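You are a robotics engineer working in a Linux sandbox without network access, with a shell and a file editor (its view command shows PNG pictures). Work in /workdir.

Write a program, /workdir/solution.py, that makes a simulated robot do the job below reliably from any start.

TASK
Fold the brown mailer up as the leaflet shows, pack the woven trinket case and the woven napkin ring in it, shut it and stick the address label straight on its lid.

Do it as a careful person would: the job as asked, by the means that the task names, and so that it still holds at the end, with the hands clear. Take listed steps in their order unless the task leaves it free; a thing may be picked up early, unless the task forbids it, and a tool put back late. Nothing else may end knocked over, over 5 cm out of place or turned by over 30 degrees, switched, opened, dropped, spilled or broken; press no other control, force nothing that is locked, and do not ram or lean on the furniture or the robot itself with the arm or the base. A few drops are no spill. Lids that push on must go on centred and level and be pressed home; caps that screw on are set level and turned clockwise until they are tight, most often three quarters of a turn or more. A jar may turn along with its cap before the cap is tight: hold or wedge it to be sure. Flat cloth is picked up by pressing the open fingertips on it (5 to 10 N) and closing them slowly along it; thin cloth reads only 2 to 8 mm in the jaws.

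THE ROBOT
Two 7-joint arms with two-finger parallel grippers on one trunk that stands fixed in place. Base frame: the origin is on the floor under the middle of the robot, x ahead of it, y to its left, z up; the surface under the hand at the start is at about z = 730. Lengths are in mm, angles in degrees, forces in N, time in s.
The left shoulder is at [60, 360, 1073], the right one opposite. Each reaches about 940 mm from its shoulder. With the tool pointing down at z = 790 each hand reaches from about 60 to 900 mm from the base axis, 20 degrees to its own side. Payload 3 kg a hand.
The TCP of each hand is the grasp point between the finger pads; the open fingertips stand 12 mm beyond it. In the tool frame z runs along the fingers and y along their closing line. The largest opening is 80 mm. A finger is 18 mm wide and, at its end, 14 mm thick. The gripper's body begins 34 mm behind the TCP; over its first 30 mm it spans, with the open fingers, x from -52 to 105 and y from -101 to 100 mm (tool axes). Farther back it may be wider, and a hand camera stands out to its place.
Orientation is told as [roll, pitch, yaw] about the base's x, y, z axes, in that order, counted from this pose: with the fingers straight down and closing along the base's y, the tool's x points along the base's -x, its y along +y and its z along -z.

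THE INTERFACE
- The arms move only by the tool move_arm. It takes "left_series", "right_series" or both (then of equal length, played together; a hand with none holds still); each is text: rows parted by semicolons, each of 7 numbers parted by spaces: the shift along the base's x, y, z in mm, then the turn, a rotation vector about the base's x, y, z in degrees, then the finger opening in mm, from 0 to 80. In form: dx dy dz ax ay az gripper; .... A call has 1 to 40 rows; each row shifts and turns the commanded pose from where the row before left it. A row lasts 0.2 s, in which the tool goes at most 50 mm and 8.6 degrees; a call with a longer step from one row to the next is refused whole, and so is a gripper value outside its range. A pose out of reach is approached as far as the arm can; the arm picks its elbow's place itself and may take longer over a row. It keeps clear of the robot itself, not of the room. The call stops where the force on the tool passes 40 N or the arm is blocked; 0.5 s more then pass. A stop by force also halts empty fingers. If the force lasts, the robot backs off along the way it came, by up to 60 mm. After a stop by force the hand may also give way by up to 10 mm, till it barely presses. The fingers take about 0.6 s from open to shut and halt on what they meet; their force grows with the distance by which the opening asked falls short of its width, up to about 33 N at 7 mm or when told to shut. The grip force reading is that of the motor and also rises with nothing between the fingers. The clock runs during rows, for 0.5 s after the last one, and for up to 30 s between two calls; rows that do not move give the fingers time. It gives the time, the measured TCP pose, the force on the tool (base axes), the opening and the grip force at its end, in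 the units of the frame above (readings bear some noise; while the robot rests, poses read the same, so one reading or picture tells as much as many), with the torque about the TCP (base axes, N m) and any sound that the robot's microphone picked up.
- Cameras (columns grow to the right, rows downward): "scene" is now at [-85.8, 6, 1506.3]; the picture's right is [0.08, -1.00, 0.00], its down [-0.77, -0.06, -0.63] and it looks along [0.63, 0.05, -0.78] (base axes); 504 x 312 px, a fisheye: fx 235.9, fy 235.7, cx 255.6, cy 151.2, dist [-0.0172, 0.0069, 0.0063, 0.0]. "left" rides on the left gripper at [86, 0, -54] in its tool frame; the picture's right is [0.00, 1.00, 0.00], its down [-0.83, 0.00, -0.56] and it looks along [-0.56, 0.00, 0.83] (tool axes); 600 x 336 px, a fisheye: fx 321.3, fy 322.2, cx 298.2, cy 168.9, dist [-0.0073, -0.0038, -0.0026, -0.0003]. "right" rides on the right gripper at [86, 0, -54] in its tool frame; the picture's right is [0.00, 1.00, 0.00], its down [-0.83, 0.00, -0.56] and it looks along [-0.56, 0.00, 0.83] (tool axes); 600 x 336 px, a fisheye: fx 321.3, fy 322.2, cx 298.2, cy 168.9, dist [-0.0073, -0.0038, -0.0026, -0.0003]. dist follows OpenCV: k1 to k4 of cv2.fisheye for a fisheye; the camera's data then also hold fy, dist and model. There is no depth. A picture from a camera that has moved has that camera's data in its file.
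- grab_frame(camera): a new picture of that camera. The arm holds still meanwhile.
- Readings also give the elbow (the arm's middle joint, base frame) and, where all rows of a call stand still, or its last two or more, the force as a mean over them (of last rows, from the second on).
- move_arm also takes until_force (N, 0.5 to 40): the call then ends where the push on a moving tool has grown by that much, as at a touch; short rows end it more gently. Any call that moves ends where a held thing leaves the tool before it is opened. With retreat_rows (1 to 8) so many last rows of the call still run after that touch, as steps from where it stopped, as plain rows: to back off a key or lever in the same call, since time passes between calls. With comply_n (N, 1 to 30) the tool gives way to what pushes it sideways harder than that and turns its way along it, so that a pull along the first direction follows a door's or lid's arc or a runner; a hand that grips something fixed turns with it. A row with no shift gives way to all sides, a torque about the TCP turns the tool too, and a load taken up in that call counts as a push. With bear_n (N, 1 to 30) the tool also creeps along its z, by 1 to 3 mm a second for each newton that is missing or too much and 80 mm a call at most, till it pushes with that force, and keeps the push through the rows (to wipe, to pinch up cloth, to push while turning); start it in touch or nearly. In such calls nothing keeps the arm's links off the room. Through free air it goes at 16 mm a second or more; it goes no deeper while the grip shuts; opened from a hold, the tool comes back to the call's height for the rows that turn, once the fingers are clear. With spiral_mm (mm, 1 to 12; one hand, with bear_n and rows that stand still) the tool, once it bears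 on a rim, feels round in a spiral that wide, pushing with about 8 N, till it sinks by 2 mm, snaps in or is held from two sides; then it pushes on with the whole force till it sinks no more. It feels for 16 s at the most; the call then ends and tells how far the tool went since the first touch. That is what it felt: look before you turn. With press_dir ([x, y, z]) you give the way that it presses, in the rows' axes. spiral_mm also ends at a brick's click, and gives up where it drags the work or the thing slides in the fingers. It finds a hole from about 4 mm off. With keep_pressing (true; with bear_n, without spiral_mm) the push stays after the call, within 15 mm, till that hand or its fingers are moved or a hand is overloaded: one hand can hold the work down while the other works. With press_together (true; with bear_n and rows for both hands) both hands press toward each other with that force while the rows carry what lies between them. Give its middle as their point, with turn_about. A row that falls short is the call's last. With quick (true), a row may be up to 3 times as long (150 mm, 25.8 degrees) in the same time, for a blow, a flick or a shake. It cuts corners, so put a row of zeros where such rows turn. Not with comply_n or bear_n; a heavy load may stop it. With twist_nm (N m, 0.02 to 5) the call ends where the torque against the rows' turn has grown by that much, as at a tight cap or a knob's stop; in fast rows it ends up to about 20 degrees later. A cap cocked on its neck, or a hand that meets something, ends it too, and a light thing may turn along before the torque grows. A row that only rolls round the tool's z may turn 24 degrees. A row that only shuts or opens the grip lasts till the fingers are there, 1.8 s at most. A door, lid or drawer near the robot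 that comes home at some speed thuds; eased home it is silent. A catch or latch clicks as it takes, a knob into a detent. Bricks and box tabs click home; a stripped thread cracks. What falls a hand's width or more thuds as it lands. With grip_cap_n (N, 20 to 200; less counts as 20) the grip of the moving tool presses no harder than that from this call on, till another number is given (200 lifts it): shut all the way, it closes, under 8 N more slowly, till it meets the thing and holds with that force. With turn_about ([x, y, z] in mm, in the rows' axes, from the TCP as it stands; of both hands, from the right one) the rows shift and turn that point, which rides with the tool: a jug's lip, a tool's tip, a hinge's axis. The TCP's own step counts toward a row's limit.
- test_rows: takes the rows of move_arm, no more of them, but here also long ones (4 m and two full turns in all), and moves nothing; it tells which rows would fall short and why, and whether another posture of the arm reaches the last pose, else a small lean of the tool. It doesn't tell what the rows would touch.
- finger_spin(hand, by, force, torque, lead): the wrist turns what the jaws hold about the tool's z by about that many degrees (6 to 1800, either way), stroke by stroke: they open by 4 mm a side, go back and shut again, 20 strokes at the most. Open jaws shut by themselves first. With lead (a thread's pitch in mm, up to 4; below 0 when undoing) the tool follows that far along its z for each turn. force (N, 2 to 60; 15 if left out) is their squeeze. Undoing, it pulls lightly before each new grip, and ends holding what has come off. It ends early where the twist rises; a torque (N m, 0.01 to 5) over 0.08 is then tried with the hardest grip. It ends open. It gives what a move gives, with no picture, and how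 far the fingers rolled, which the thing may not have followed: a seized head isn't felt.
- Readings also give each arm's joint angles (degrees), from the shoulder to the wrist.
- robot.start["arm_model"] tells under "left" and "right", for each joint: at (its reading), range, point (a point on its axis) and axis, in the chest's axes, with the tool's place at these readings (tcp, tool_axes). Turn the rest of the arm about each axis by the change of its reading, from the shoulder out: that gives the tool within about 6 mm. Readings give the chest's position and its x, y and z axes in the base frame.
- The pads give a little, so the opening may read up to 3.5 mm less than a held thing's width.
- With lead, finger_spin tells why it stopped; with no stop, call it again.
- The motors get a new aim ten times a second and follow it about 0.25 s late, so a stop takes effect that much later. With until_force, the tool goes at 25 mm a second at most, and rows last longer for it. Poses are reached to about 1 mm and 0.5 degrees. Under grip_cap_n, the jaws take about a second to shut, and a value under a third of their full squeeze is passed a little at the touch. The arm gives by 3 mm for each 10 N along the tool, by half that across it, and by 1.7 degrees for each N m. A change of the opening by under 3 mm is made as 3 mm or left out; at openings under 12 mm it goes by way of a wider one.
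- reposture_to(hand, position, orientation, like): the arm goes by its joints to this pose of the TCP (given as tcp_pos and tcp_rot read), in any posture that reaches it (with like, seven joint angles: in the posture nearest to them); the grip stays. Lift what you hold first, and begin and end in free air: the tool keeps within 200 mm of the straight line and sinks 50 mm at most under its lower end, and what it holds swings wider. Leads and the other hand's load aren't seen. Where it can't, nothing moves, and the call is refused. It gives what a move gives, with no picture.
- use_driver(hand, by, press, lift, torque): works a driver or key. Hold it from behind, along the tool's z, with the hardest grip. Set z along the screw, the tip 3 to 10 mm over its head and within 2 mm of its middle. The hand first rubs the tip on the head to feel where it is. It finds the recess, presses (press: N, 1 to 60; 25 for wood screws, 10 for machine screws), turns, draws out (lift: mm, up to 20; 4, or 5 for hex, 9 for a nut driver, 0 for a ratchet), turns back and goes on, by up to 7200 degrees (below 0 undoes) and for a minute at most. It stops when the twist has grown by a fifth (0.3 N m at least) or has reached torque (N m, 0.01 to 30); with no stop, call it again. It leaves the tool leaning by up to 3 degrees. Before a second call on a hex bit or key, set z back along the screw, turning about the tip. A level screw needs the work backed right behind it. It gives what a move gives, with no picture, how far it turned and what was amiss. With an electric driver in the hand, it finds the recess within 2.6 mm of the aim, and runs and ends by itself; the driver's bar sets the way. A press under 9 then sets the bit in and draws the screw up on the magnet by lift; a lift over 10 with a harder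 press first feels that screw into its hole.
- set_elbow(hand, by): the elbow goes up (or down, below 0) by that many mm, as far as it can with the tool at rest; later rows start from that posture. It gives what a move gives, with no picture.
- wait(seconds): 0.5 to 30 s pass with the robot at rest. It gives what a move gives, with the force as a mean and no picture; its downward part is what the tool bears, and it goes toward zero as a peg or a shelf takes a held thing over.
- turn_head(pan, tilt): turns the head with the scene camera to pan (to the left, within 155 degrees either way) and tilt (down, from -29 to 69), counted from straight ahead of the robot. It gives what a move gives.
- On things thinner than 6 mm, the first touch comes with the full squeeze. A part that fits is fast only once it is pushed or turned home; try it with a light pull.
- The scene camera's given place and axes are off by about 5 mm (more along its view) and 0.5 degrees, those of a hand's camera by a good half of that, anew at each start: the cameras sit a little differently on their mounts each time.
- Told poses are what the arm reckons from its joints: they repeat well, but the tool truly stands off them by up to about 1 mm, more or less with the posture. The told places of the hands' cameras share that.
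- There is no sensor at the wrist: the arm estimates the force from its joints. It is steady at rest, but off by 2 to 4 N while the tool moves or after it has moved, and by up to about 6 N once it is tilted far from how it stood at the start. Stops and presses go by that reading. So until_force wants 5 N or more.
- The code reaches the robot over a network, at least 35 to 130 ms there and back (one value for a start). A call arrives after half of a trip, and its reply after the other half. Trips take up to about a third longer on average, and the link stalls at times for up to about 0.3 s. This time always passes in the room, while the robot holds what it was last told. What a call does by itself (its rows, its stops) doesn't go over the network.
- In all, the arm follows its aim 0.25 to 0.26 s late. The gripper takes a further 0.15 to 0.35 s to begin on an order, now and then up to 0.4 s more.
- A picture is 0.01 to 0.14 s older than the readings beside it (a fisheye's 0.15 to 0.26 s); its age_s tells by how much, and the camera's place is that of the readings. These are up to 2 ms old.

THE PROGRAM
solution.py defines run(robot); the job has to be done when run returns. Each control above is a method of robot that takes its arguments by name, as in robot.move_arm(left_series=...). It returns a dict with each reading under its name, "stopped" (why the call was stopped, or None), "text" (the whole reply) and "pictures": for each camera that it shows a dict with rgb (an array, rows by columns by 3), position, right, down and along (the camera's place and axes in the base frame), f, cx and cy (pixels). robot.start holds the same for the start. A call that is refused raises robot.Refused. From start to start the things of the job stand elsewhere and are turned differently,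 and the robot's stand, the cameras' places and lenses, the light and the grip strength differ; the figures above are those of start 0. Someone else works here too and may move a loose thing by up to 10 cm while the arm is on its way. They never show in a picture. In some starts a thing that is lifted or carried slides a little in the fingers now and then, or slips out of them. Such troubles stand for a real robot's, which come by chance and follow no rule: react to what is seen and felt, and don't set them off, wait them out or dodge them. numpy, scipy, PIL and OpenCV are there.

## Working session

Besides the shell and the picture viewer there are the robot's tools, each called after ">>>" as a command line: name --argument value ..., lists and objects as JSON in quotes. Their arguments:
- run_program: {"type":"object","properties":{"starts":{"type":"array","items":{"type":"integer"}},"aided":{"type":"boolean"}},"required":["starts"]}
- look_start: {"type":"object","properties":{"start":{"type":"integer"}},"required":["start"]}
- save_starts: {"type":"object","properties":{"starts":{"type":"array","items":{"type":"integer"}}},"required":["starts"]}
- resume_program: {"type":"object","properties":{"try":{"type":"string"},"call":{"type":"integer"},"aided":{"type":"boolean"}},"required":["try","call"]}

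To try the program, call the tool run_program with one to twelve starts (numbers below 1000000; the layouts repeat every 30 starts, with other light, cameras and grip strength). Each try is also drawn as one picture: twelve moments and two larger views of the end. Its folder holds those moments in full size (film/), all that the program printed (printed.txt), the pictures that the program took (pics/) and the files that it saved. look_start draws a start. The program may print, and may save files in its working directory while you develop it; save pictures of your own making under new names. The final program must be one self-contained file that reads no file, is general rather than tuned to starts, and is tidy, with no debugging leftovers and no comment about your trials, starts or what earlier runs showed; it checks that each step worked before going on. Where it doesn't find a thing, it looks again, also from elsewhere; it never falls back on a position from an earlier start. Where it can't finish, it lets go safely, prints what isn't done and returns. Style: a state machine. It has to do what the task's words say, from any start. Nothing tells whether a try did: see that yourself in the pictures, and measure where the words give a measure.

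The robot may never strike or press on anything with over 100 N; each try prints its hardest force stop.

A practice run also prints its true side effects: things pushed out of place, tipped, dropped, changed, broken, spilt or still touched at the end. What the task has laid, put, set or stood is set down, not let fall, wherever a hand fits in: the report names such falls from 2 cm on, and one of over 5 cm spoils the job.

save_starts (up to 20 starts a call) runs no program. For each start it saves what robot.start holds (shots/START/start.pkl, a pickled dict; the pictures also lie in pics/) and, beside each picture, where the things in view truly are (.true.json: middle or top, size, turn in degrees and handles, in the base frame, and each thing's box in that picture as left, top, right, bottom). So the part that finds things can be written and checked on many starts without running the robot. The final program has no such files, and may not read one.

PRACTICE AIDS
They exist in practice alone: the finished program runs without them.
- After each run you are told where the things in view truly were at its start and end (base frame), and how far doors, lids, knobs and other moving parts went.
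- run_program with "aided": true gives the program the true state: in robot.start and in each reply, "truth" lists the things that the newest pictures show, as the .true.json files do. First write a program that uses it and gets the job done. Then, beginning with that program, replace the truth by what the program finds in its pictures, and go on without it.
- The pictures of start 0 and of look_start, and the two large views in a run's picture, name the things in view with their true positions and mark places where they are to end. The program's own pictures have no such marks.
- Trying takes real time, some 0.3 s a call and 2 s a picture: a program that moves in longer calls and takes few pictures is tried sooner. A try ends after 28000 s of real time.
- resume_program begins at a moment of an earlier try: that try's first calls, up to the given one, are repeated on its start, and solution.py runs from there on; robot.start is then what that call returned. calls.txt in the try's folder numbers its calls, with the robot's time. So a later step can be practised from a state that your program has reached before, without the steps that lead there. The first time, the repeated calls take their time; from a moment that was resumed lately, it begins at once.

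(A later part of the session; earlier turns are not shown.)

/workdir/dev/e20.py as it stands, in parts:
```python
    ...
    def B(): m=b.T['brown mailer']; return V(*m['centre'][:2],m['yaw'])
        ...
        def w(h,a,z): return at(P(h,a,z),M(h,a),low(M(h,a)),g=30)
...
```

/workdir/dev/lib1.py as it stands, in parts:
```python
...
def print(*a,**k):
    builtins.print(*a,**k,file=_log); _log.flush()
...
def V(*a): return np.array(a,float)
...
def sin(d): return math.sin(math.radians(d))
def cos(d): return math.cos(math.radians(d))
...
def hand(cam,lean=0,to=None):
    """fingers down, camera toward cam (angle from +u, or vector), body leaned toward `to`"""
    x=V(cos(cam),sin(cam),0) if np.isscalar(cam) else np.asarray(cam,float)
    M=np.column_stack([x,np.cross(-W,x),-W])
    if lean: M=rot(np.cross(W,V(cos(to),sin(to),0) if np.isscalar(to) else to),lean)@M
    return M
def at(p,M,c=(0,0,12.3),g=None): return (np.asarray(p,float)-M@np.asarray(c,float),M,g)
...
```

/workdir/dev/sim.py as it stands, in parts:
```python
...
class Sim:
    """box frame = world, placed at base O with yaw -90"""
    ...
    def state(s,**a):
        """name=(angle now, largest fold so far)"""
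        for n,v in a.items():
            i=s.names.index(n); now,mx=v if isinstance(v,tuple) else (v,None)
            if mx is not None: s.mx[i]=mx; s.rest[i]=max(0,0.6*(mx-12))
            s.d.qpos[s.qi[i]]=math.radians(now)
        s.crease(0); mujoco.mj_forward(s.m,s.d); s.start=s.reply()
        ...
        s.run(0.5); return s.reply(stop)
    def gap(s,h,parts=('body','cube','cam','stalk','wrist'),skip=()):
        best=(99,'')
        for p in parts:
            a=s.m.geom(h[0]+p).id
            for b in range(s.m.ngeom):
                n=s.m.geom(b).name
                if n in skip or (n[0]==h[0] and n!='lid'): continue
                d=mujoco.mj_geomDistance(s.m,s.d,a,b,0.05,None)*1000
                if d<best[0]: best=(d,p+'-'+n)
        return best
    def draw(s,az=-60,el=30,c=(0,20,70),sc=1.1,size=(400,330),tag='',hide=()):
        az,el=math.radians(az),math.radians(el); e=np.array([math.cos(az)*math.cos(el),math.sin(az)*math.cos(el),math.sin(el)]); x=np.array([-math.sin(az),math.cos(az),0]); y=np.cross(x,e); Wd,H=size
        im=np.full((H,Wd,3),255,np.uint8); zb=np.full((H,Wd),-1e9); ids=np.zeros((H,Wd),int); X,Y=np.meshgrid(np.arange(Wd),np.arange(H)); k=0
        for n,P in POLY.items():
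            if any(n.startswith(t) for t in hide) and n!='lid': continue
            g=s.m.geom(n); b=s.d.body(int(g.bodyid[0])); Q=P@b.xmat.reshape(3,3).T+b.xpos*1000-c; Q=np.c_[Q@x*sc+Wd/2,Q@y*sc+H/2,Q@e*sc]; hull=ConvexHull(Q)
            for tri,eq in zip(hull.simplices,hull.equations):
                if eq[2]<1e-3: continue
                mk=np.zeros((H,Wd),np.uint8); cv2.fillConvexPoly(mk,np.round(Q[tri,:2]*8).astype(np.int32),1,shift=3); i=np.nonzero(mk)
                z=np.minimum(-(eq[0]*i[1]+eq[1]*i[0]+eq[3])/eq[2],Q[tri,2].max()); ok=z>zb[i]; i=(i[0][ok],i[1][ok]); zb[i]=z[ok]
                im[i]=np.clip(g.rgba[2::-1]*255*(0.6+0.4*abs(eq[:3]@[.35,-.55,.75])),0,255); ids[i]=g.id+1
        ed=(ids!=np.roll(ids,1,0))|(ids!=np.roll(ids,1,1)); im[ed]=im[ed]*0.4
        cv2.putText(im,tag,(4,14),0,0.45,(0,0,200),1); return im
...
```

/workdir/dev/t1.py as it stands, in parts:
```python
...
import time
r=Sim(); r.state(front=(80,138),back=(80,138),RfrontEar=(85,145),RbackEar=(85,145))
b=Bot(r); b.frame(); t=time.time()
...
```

```bash
cd /workdir/dev; ./L 220 2
```

```text
14:21:28
== 023_start1
vert 6 12 -1 0 hand [-40.5   0.7  -0.1] blank [-15.  -1.   0.] [2.2 1.8 5.3] 10.7
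   !! ['stopped in row 6 (left hand): the force on the tool passed its limit at 40 N (the readings are from after the stop); the commanded pose is now the measured one'] [ 15.9  45.1  16.1 106.4 -22.   31.5 -43.6]
vert 6 25 1 0 hand [19.  -0.1  0.1] blank [7. 0. 0.] [-2.3 -0.5  2. ] 13.6
vert 12 12 -1 0 hand [-37.8  -0.9   0. ] blank [-21.  -1.  -1.] [ 2.9  3.1 13.6] 18.8
   !! ['stopped in row 3 (left hand): the force on the tool passed its limit at 40 N (the readings are from after the stop); the commanded pose is now the measured one'] [ 17.1  41.9  15.9 113.  -22.9  28.1 -40.5]
vert 12 25 1 0 hand [ 2.9  0.3 -0.1] blank [ 1. -1.  0.] [-1.   2.1  1. ] 21.1
vert 12 40 -1 0 hand [-37.1   0.   -0.3] blank [-22.  -1.   1.] [ 2.9  1.8 11.4] 23.9
vert 10 25 1 1 hand [37.  -0.5  0.1] blank [19. -1. -1.] [-8.3  2.9 13. ] 27.3
   !! ['stopped in row 4 (left hand): the force on the tool passed its limit at 40 N (the readings are from after the stop); the commanded pose is now the measured one'] [ 17.6  42.6  16.1 111.7 -22.8  28.8 -40.3]
vert 10 25 (-0-1j) 0 hand [ 1.5 -5.9  0.1] blank [ 1. -4.  0.] [-1.1  1.7  1.9] 29.8
vert 10 25 1j 0 hand [ 0.3 38.5 -0.1] blank [ 1. 25.  1.] [-2.8 -2.1  8.5] 33.2
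lean 6 12 -1 0 hand [-40.7   0.3  -0.1] blank [-20.   0.   0.] [0.9 2.  5.2] 46.7
lean 6 25 1 0 hand [39.5 -0.3  0.1] blank [22. -2.  0.] [-4.7  1.1  7.2] 50.1
lean 12 12 -1 0 hand [-37.2   1.1   0. ] blank [-25.   1.   1.] [ 4.2  3.3 11.7] 55.3
   !! ['stopped in row 4 (left hand): the force on the tool passed its limit at 40 N (the readings are from after the stop); the commanded pose is now the measured one'] [ 18.8  39.3  14.7 119.   51.6  15.8  70.1]
lean 12 25 1 0 hand [ 7.3 -0.4  0.3] blank [ 6. -1.  0.] [-1.6  2.1  3.9] 57.9
lean 12 40 -1 0 hand [-37.1   0.1   0.2] blank [-28.   0.   0.] [ 3.4  2.8 10.1] 60.7
   !! ['stopped in row 4 (left hand): the force on the tool passed its limit at 40 N (the readings are from after the stop); the commanded pose is now the measured one'] [ 17.3  37.7  18.2 123.4  55.3  12.6  67.1]
lean 10 25 1 1 hand [9.3 0.7 0. ] blank [7. 0. 0.] [-2.   1.7  3.4] 63.3
   !! ['stopped in row 5 (left hand): the force on the tool passed its limit at 40 N (the readings are from after the stop); the commanded pose is now the measured one'] [ 19.4  38.1  17.2 122.3  54.3  12.7  69.4]
lean 10 25 (-0-1j) 0 hand [  0.1 -11.9   0.2] blank [ 1. -9.  0.] [0.2 1.7 4.5] 65.9
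lean 10 25 1j 0 hand [ 0.3 37.  -0.2] blank [ 1. 30.  0.] [-0.7 -5.  11.4] 69.3
== 023_start6
3 t6 bear l[505.9 123.9  16.9] F[-3  2  7] r[576.6 -72.9  17.4] F[-4 -2  8] | 512 32 731 -102 0  
4 t10 turn l[576.7 124.6  17.2] F[-4 -1  8] r[507.8 -73.6  17.5] F[ 4 -2  6] | 520 45 731 -131 0  
    8 4 [  8.  13. -29.]
5 t13 shift l[538.3 124.8  17. ] F[1 1 8] r[467.  -72.8  17.3] F[3 0 7] | 491 44 731 -133 0  
    8 4 [-21.  12. -31.]
9 t17 bear l[548.2 121.4  16.9] F[-4 -1  9] r[475.9 -73.9  17.4] F[-4 -1  8] | 490 44 731 -133 0  
   !! ['stopped in row 9 (right hand): the force on the tool passed its limit at 40 N (the readings are from after the stop); the commanded pose is now the measured one'] [  1.4  33.2  23.5 139.6  11.6   1.5 -71.8] [  5.
10 t19 turn l[497.1 128.5  17.7] F[-3  0  1] r[528.9 -80.9  17.3] F[-1 -1  1] | 488 35 732 -115 0  
    8 7 [-2. -9. 18.]
   !! ['stopped in row 4 (left hand): the force on the tool passed its limit at 40 N (the readings are from after the stop); the commanded pose is now the measured one'] [  1.5  34.   22.6 137.   11.    3.8 -71.9] [  5.9
11 t20 shift l[512.2 129.4  17.3] F[-2  1  0] r[542.5 -79.7  17.6] F[0 0 0] | 499 35 732 -114 0  
    8 7 [ 9. -9. 19.]
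   !! ['stopped in row 3 (left hand): the force on the tool passed its limit at 40 N (the readings are from after the stop); the commanded pose is now the measured one'] [  5.5  32.9  21.9 140.9  14.9  -2.4 -62. ] [  3.4
15 t24 bear l[490.6 120.9  17. ] F[-1  2  2] r[561.7 -74.2  17.6] F[0 0 1] | 500 36 732 -114 0  
   !! ['stopped in row 7 (left hand): the force on the tool passed its limit at 40 N (the readings are from after the stop); the commanded pose is now the measured one'] [  1.7  34.   22.5 137.1   8.6   3.8 -69.6] [  4.9
16 t26 turn l[509.8 126.1  17.2] F[-2  0  3] r[547.6 -81.7  17.9] F[-1  0  0] | 501 38 731 -122 0  
    14 4 [ 1.  2. -8.]
17 t29 shift l[472.6 125.4  17. ] F[ 3  2 14] r[512.6 -82.1  17.3] F[ 7 -2 15] | 471 38 731 -123 0  
    14 4 [-29.   2.  -9.]
```

```bash
cd /workdir/dev; sed -i 's/'"'"'density="180" friction="0.45" '"'"'/'"'"'density="180" friction="0.45" priority="1" '"'"'/' sim.py; grep -n "priority" sim.py | cut -c1-160
cat > t2.py <<'EOF'
from lib1 import *
from sim import Sim
import mujoco
r=Sim(); r.state(front=90,back=80,RfrontEar=90)
def put(h,w): r.put(h,r.O+r.B@w[0],r.B@w[1],w[2])
put(L,at((-45,-51.5,28),hand(180,15,180),g=3))
def earpt(e,rad,wl,off,back=80):
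    d=V(cos(e),0,0)+sin(e)*V(0,-sin(back),cos(back)); n=V(sin(e),0,0)-cos(e)*V(0,-sin(back),cos(back))
    return V(90,51.5,1.4)+V(0,cos(back),sin(back))*wl+d*rad+n*off
res=[]
for cam in range(-135,91,15):
  for lean in(0,15,25,35):
    for dl in((0,) if lean==0 else(0,-30,30,-60,60,180,150,210)):
      M=hand(cam,lean,cam+dl)
      for g,k in((0,0),(80,1),(80,-1),(40,1),(40,-1)):
        out=[]
        for e in(0,30,60,90,120,155):
            r.d.qpos[r.qi[r.names.index('RbackEar')]]=math.radians(e)
            put(R,at(earpt(e,36,20,12),M,(0,k*(g/2+7),8),g)); mujoco.mj_kinematics(r.m,r.d)
            a=r.gap(R); out.append(a[0])
            if k:
                o=r.gap(R,('fin%d'%(k>0),'pad%d'%(k>0))); out[-1]=min(a[0],o[0])
            if out[-1]<-12: out+=[-99]*(6-len(out)); break
        res.append((min(out),cam,lean,dl,g,k,np.round(out)))
res.sort(key=lambda x:-x[0])
for x in res[:14]: print(x)
res.sort(key=lambda x:-min(x[-1][:4]))
print()
for x in res[:10]: print(x)
EOF
time python3 t2.py
```

```text
16:def plate(name,poly,rgba='.7 .55 .35 1'): return conv(name,[(u,v,w) for u,v in poly for w in(-T,T)],rgba,'density="180" friction="0.45" priority="1" ')
(-1.7838919386977532, -90, 35, 0, 80, 1, array([ 2.,  0.,  0., -1., -2.,  0.]))
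(-3.2828457711270276, -90, 35, 0, 40, 1, array([ 0.,  0.,  2., -1., -2., -3.]))
(-3.570623579529476, -75, 35, 30, 0, 0, array([-2., -3.,  0.,  0.,  0., -4.]))
(-3.881097637235788, -75, 35, 0, 40, 1, array([ 0.,  0., -2., -4., -2., -1.]))
(-3.8810976372358112, -75, 35, 0, 80, 1, array([ 0.,  0., -2., -4., -2.,  0.]))
(-4.200594047919781, -75, 25, 0, 40, 1, array([ 0., -2.,  0.,  4.,  0., -4.]))
(-4.53784442114205, -60, 35, 30, 0, 0, array([-3., -4.,  0.,  0.,  0., -5.]))
(-4.823846602635774, -75, 25, -30, 80, 1, array([-4., -0.,  0.,  0.,  0., -5.]))
(-5.692828420101531, -90, 25, 0, 80, 1, array([-6., 10.,  0.,  0.,  0., -1.]))
(-5.692828420101531, -90, 25, 0, 40, 1, array([-6.,  0.,  0.,  0.,  0., -3.]))
(-6.372346006293511, -90, 25, 30, 40, 1, array([-6., -0.,  0.,  5.,  0., -4.]))
(-6.392729092557809, -90, 35, 30, 40, 1, array([-6., -4., -3., -1., -1., -3.]))
(-6.392729092557818, -75, 35, 30, 40, 1, array([-6., -3., -3., -1., -1., -6.]))
(-6.425320120075392, -75, 35, -30, 80, 1, array([-6., -3., -6., -5., -6.,  0.]))

(-8.997163663055716, -75, 25, 0, 80, 1, array([ 0.,  0.,  0.,  0.,  0., -9.]))
(-22.879864072880938, -60, 25, 0, 80, 1, array([  0.,   0.,  -0.,   0.,  -8., -23.]))
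(-1.7838919386977532, -90, 35, 0, 80, 1, array([ 2.,  0.,  0., -1., -2.,  0.]))
(-3.2828457711270276, -90, 35, 0, 40, 1, array([ 0.,  0.,  2., -1., -2., -3.]))
(-8.544067798743887, 90, 35, 180, 80, -1, array([ 0.,  0.,  0., -1., -2., -9.]))
(-10.151774634315675, -90, 35, 30, 0, 0, array([ -1.,  -1.,  13.,   0.,   0., -10.]))
(-4.200594047919781, -75, 25, 0, 40, 1, array([ 0., -2.,  0.,  4.,  0., -4.]))
(-16.746892304930313, -15, 35, 0, 80, -1, array([ -1.,   0.,  -2.,   0.,  -6., -17.]))
(-3.570623579529476, -75, 35, 30, 0, 0, array([-2., -3.,  0.,  0.,  0., -4.]))
(-13.688378085442432, -75, 25, 30, 40, 1, array([ -3.,   0.,   0.,   0.,   0., -14.]))
real	0m2.180s
user	0m2.005s
sys	0m0.137s
```

```bash
cd /workdir/dev; python3 - <<'EOF'
s=open('sim.py').read()
a=s.index("    def gap(s,h"); b=s.index("    def draw(")
s=s[:a]+'''    def cloud(s,n):
        if n not in s.C:
            P=POLY[n]; h=ConvexHull(P); pts=[]
            for t in h.simplices:
                for i in range(3):
                    a,b=P[t[i]],P[t[i-1]]; pts.append(np.linspace(a,b,int(np.linalg.norm(a-b)/4)+2))
            s.C[n]=(np.unique(np.round(np.vstack(pts),1),axis=0),np.unique(np.round(h.equations,4),axis=0),int(s.m.geom(n).bodyid[0]))
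        return s.C[n]
    C={}
    def gap(s,h,parts=('body','cube','cam','stalk','wrist'),skip=()):
        names=[n for n in POLY if n not in skip and n!='table' and (n[0]!=h[0] or n=='lid')]
        tf=lambda n:s.cloud(n)[0]@s.d.xmat[s.cloud(n)[2]].reshape(3,3).T+s.d.xpos[s.cloud(n)[2]]*1000
        Q=[tf(n) for n in names]; idx=np.repeat(np.arange(len(Q)),[len(q) for q in Q]); Q=np.vstack(Q); best=(99,'')
        for p in parts:
            P,E,b=s.cloud(h[0]+p); q=(Q-s.d.xpos[b]*1000)@s.d.xmat[b].reshape(3,3); near=np.nonzero(np.all((q>P.min(0)-30)&(q<P.max(0)+30),1))[0]
            if len(near):
                d=(q[near]@E[:,:3].T+E[:,3]).max(1); i=d.argmin(); best=min(best,(round(float(d[i]),1),p+'-'+names[idx[near[i]]]))
            best=min(best,(round(float(tf(h[0]+p)[:,2].min()),1),p+'-table'))
        return best
'''+s[b:]
open('sim.py','w').write(s)
EOF
sed -i 's/print(x)/print(x[:-1],x[-1])/' t2.py; time python3 t2.py
```

```text
(-1.7, -90, 35, 0, 80, 1) [ 2.  8.  2. -1. -2.  2.]
(-2.1, -75, 25, 0, 40, 1) [ 0. -1.  4.  4.  5. -2.]
(-2.1, -75, 35, 30, 0, 0) [-2. -2.  8.  6.  3. -2.]
(-2.7, -60, 35, 30, 0, 0) [-3. -3.  5.  6.  5. -2.]
(-3.3, -90, 35, 0, 40, 1) [ 2.  6.  2. -1. -2. -3.]
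(-3.6, -75, 25, -30, 80, 1) [-4.  0.  2.  3.  5. -2.]
(-3.8, -75, 35, 0, 80, 1) [ 3.  3. -2. -4. -2.  2.]
(-3.8, -75, 35, 0, 40, 1) [ 1.  3. -2. -4. -2. -1.]
(-4.5, -60, 25, 0, 40, 1) [-0. -4. -1.  0.  0. -4.]
(-4.8, -75, 25, 0, 80, 1) [ 0. 10.  5.  4.  5. -5.]
(-5.0, -90, 25, 0, 80, 1) [-5.  9. 10.  7.  6. -0.]
(-5.0, -90, 25, 0, 40, 1) [-5.  3.  6.  7.  6. -3.]
(-5.1, -60, 25, -30, 80, 1) [-3. -4. -5. -2.  0. -5.]
(-5.4, -60, 35, 0, 80, 1) [ 3.  5. -1. -5. -3. -5.]

(-4.8, -75, 25, 0, 80, 1) [ 0. 10.  5.  4.  5. -5.]
(-12.3, -60, 25, 0, 80, 1) [  1.   7.   0.   0.  -6. -12.]
(-1.7, -90, 35, 0, 80, 1) [ 2.  8.  2. -1. -2.  2.]
(-2.1, -75, 25, 0, 40, 1) [ 0. -1.  4.  4.  5. -2.]
(-3.3, -90, 35, 0, 40, 1) [ 2.  6.  2. -1. -2. -3.]
(-5.7, 90, 35, 180, 80, -1) [ 2.  8.  2. -1. -2. -6.]
(-6.8, -90, 35, 30, 0, 0) [-1. -1. 10.  6.  1. -7.]
(-11.9, -15, 35, 0, 80, -1) [  0.   3.  -1.   1.  -4. -12.]
(-2.1, -75, 35, 30, 0, 0) [-2. -2.  8.  6.  3. -2.]
(-12.1, -45, 35, 0, 80, 1) [  6.   7.   4.  -2.  -6. -12.]
real	0m10.002s
user	0m10.128s
sys	0m0.068s
```

```bash
cd /workdir; ls; ls dev runs; cat dev/lib1.py
```

```text
dev
pics
runs
shots
solution.py
start0
summ.py
dev:
L
cam.py
e1.py
e10.py
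e11.py
e12.py
e13.py
e14.py
e15.py
e16.py
e17.py
e18.py
e19.py
e2.py
e20.py
e3.py
e4.py
e5.py
e6.py
e7.py
e8.py
e9.py
ikt.py
kin.py
lib0.py
lib1.py
mont.py
r1.py
sim.py
t1.py
t2.py

runs:
003_start0
004_start0
005_start0
006_start0
007_start0
008_start0
009_start0
010_start0
011_start0
012_start6
013_start6
014_start5
014_start6
014_start9
015_start0
016_start0
016_start6
017_start6
018_start0
018_start6
019_start0
020_start6
020_start7
021_start0
022_start1
022_start6
022_start9
023_start1
023_start6
import numpy as np, cv2, math, json, pickle, time, builtins, os, sys
from scipy.spatial.transform import Rotation as Rot
_log=open('log.txt','w') if 'runs' in os.getcwd() else sys.stdout
def print(*a,**k):
    builtins.print(*a,**k,file=_log); _log.flush()
np.set_printoptions(precision=1,suppress=True)
L,R='left','right'
R0=np.diag([-1.,1.,-1.])
def V(*a): return np.array(a,float)
def rpy(r=0,p=0,y=0): return Rot.from_euler('xyz',[r,p,y],degrees=True).as_matrix()@R0
def rot(axis,deg):
    a=np.asarray(axis,float); return Rot.from_rotvec(a/np.linalg.norm(a)*math.radians(deg)).as_matrix()
def sin(d): return math.sin(math.radians(d))
def cos(d): return math.cos(math.radians(d))
U,Vv,W=np.eye(3)
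def hand(cam,lean=0,to=None):
    """fingers down, camera toward cam (angle from +u, or vector), body leaned toward `to`"""
    x=V(cos(cam),sin(cam),0) if np.isscalar(cam) else np.asarray(cam,float)
    M=np.column_stack([x,np.cross(-W,x),-W])
    if lean: M=rot(np.cross(W,V(cos(to),sin(to),0) if np.isscalar(to) else to),lean)@M
    return M
def at(p,M,c=(0,0,12.3),g=None): return (np.asarray(p,float)-M@np.asarray(c,float),M,g)
def low(M): return V(-9*np.sign(round(M[2,0],3)),0,12.3)
SHT={'brown mailer ':'','right ':'R','left ':'L',' wall':'','wall ':'','lid wing':'wing','tuck flap':'tuck',' ear':'Ear'}
def short(n):
    for a,c in SHT.items(): n=n.replace(a,c)
    return n
class Bot:
    def __init__(s,robot):
        s.r=robot; s.last=robot.start; s.p={};s.R={};s.g={}; s.T={}; s.fresh=set(); s.n=0
        for h in(L,R): s.sync(h); s.g[h]=min(80,max(0,s.last[h+'_finger_gap']))
        s.take(s.last); s.M=np.eye(3); s.o=V(0,0,730)
    def take(s,rep):
        s.last={**s.last,**rep}; s.fresh=set()
        for t in rep.get('truth') or []: s.T[t['name']]=t; s.fresh.add(t['name'])
        s.extra=[l for l in rep['text'].split('\n') if not l.startswith(('clock','left_','right_','chest','head pan','stops so far','left joints allow','right joints allow'))]
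        return rep
    def frame(s,x=None,y=None,yaw=None):
        if x is None: m=s.T['brown mailer']; x,y,yaw=m['centre'][0],m['centre'][1],m['yaw']
        s.o=V(x,y,730); s.M=rot(W,yaw)
    def sync(s,h): s.p[h]=np.array(s.last[h+'_tcp_pos'],float); s.R[h]=rpy(*s.last[h+'_tcp_rot'])
    def pos(s,h): return s.M.T@(np.array(s.last[h+'_tcp_pos'],float)-s.o)
    def cmd(s,h): return s.M.T@(s.p[h]-s.o)
    def ori(s,h): return s.M.T@s.R[h]
    def force(s,h): return s.M.T@np.array(s.last[h+'_wrist_force'],float)
    def ang(s,n):
        for k,t in s.T.items():
            if short(k)==n: return t['now']
    def path(s,h,wps,step,ang):
        out=[];p,M,g=s.p[h],s.R[h],s.g[h]
        for w in wps:
            w=tuple(w)+(None,)*(3-len(w))
            p1=p if w[0] is None else s.o+s.M@np.array(w[0],float); M1=M if w[1] is None else s.M@w[1]; g=g if w[2] is None else w[2]
            rv=Rot.from_matrix(M1@M.T).as_rotvec()
            n=max(1,int(math.ceil(max(np.linalg.norm(p1-p)/step,np.degrees(np.linalg.norm(rv))/ang)-1e-6)))
            for i in range(1,n+1): out.append((p+(p1-p)*i/n,Rot.from_rotvec(rv*i/n).as_matrix()@M,g))
            p,M=p1,M1
        return out
    def mv(s,left=None,right=None,step=45,ang=8,**kw):
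        paths={h:s.path(h,w,step,ang) for h,w in((L,left),(R,right)) if w}
        n=max(len(v) for v in paths.values())
        paths={h:v+[v[-1]]*(n-len(v)) for h,v in paths.items()}
        for k in range(0,n,40):
            args={}
            for h,v in paths.items():
                rows=[]
                for p,M,g in v[k:k+40]:
                    d=p-s.p[h]; a=Rot.from_matrix(M@s.R[h].T).as_rotvec(degrees=True)
                    rows.append(' '.join('%.3f'%x for x in [*d,*a,g])); s.p[h],s.R[h],s.g[h]=p,M,g
                args[h+'_series']='; '.join(rows)
            s.take(s.r.move_arm(**args,**kw)); s.n+=1
            if s.extra and not(kw.get('until_force') and s.last['stopped'] and 'limit' not in s.last['stopped']): print('   !!',[l[:230] for l in s.extra],*[np.array(s.last[h+'_joint angles']) for h in paths])
            reset=any('measured one' in l or 'out of reach' in l for l in s.extra)
            if kw.get('bear_n') and not s.last['stopped']:
                for h in paths: s.sync(h)
            elif s.last['stopped'] and not kw.get('until_force'):
                for h in(L,R): s.sync(h)
            elif reset or s.last['stopped']:
                for h in paths: s.sync(h)
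            for h in paths:
                e=np.linalg.norm(s.cmd(h)-s.pos(h))
                if e>13 and not kw.get('bear_n'): print('   !! off',h,s.cmd(h),s.pos(h),s.last[h+'_joint angles'])
            if s.last['stopped']: break
        return s.last
    def go(s,h,*wps,**kw): return s.mv(**{h:list(wps)},**kw)
    def by(s,h,d,**kw): return s.go(h,(s.cmd(h)+np.asarray(d,float),),**kw)
    def bear(s,h,n,rows=6,**kw):
        s.go(h,*[(None,)]*rows,bear_n=n,keep_pressing=True,**kw)
    def off(s,h,d=(0,0,25)):
        s.by(h,d); s.sync(h)
    def pic(s,cam): s.n+=1; return s.take(s.r.grab_frame(camera=cam))['pictures'][cam]
    def wait(s,t): s.n+=1; return s.take(s.r.wait(seconds=t))
    def S(s,tag='',hs=(L,R),th=1.5):
        m=s.T.get('brown mailer')
        print('%d t%.0f'%(s.n,s.last['clock']),tag,*['%s%s F%s'%(h[0],s.pos(h),np.round(s.force(h)).astype(int)) for h in hs],'|',*([*[int(x) for x in m['centre']],int(m['yaw']),m['tilt'],'' if 'brown mailer' in s.fresh else '(old)'] if m else []),' '.join('%s=%.0f'%(short(n),t['now']) if abs(t['now'])>8 else '%s=%.1f'%(short(n),t['now']) for n,t in sorted(s.T.items()) if 'now' in t and n in s.fresh and abs(t['now'])>th))
    def J(s): print('   J',*[np.round(s.last[h+'_joint angles']).astype(int) for h in(L,R)],'elb',*[np.round(s.last[h+'_elbow']).astype(int) for h in(L,R)])
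```

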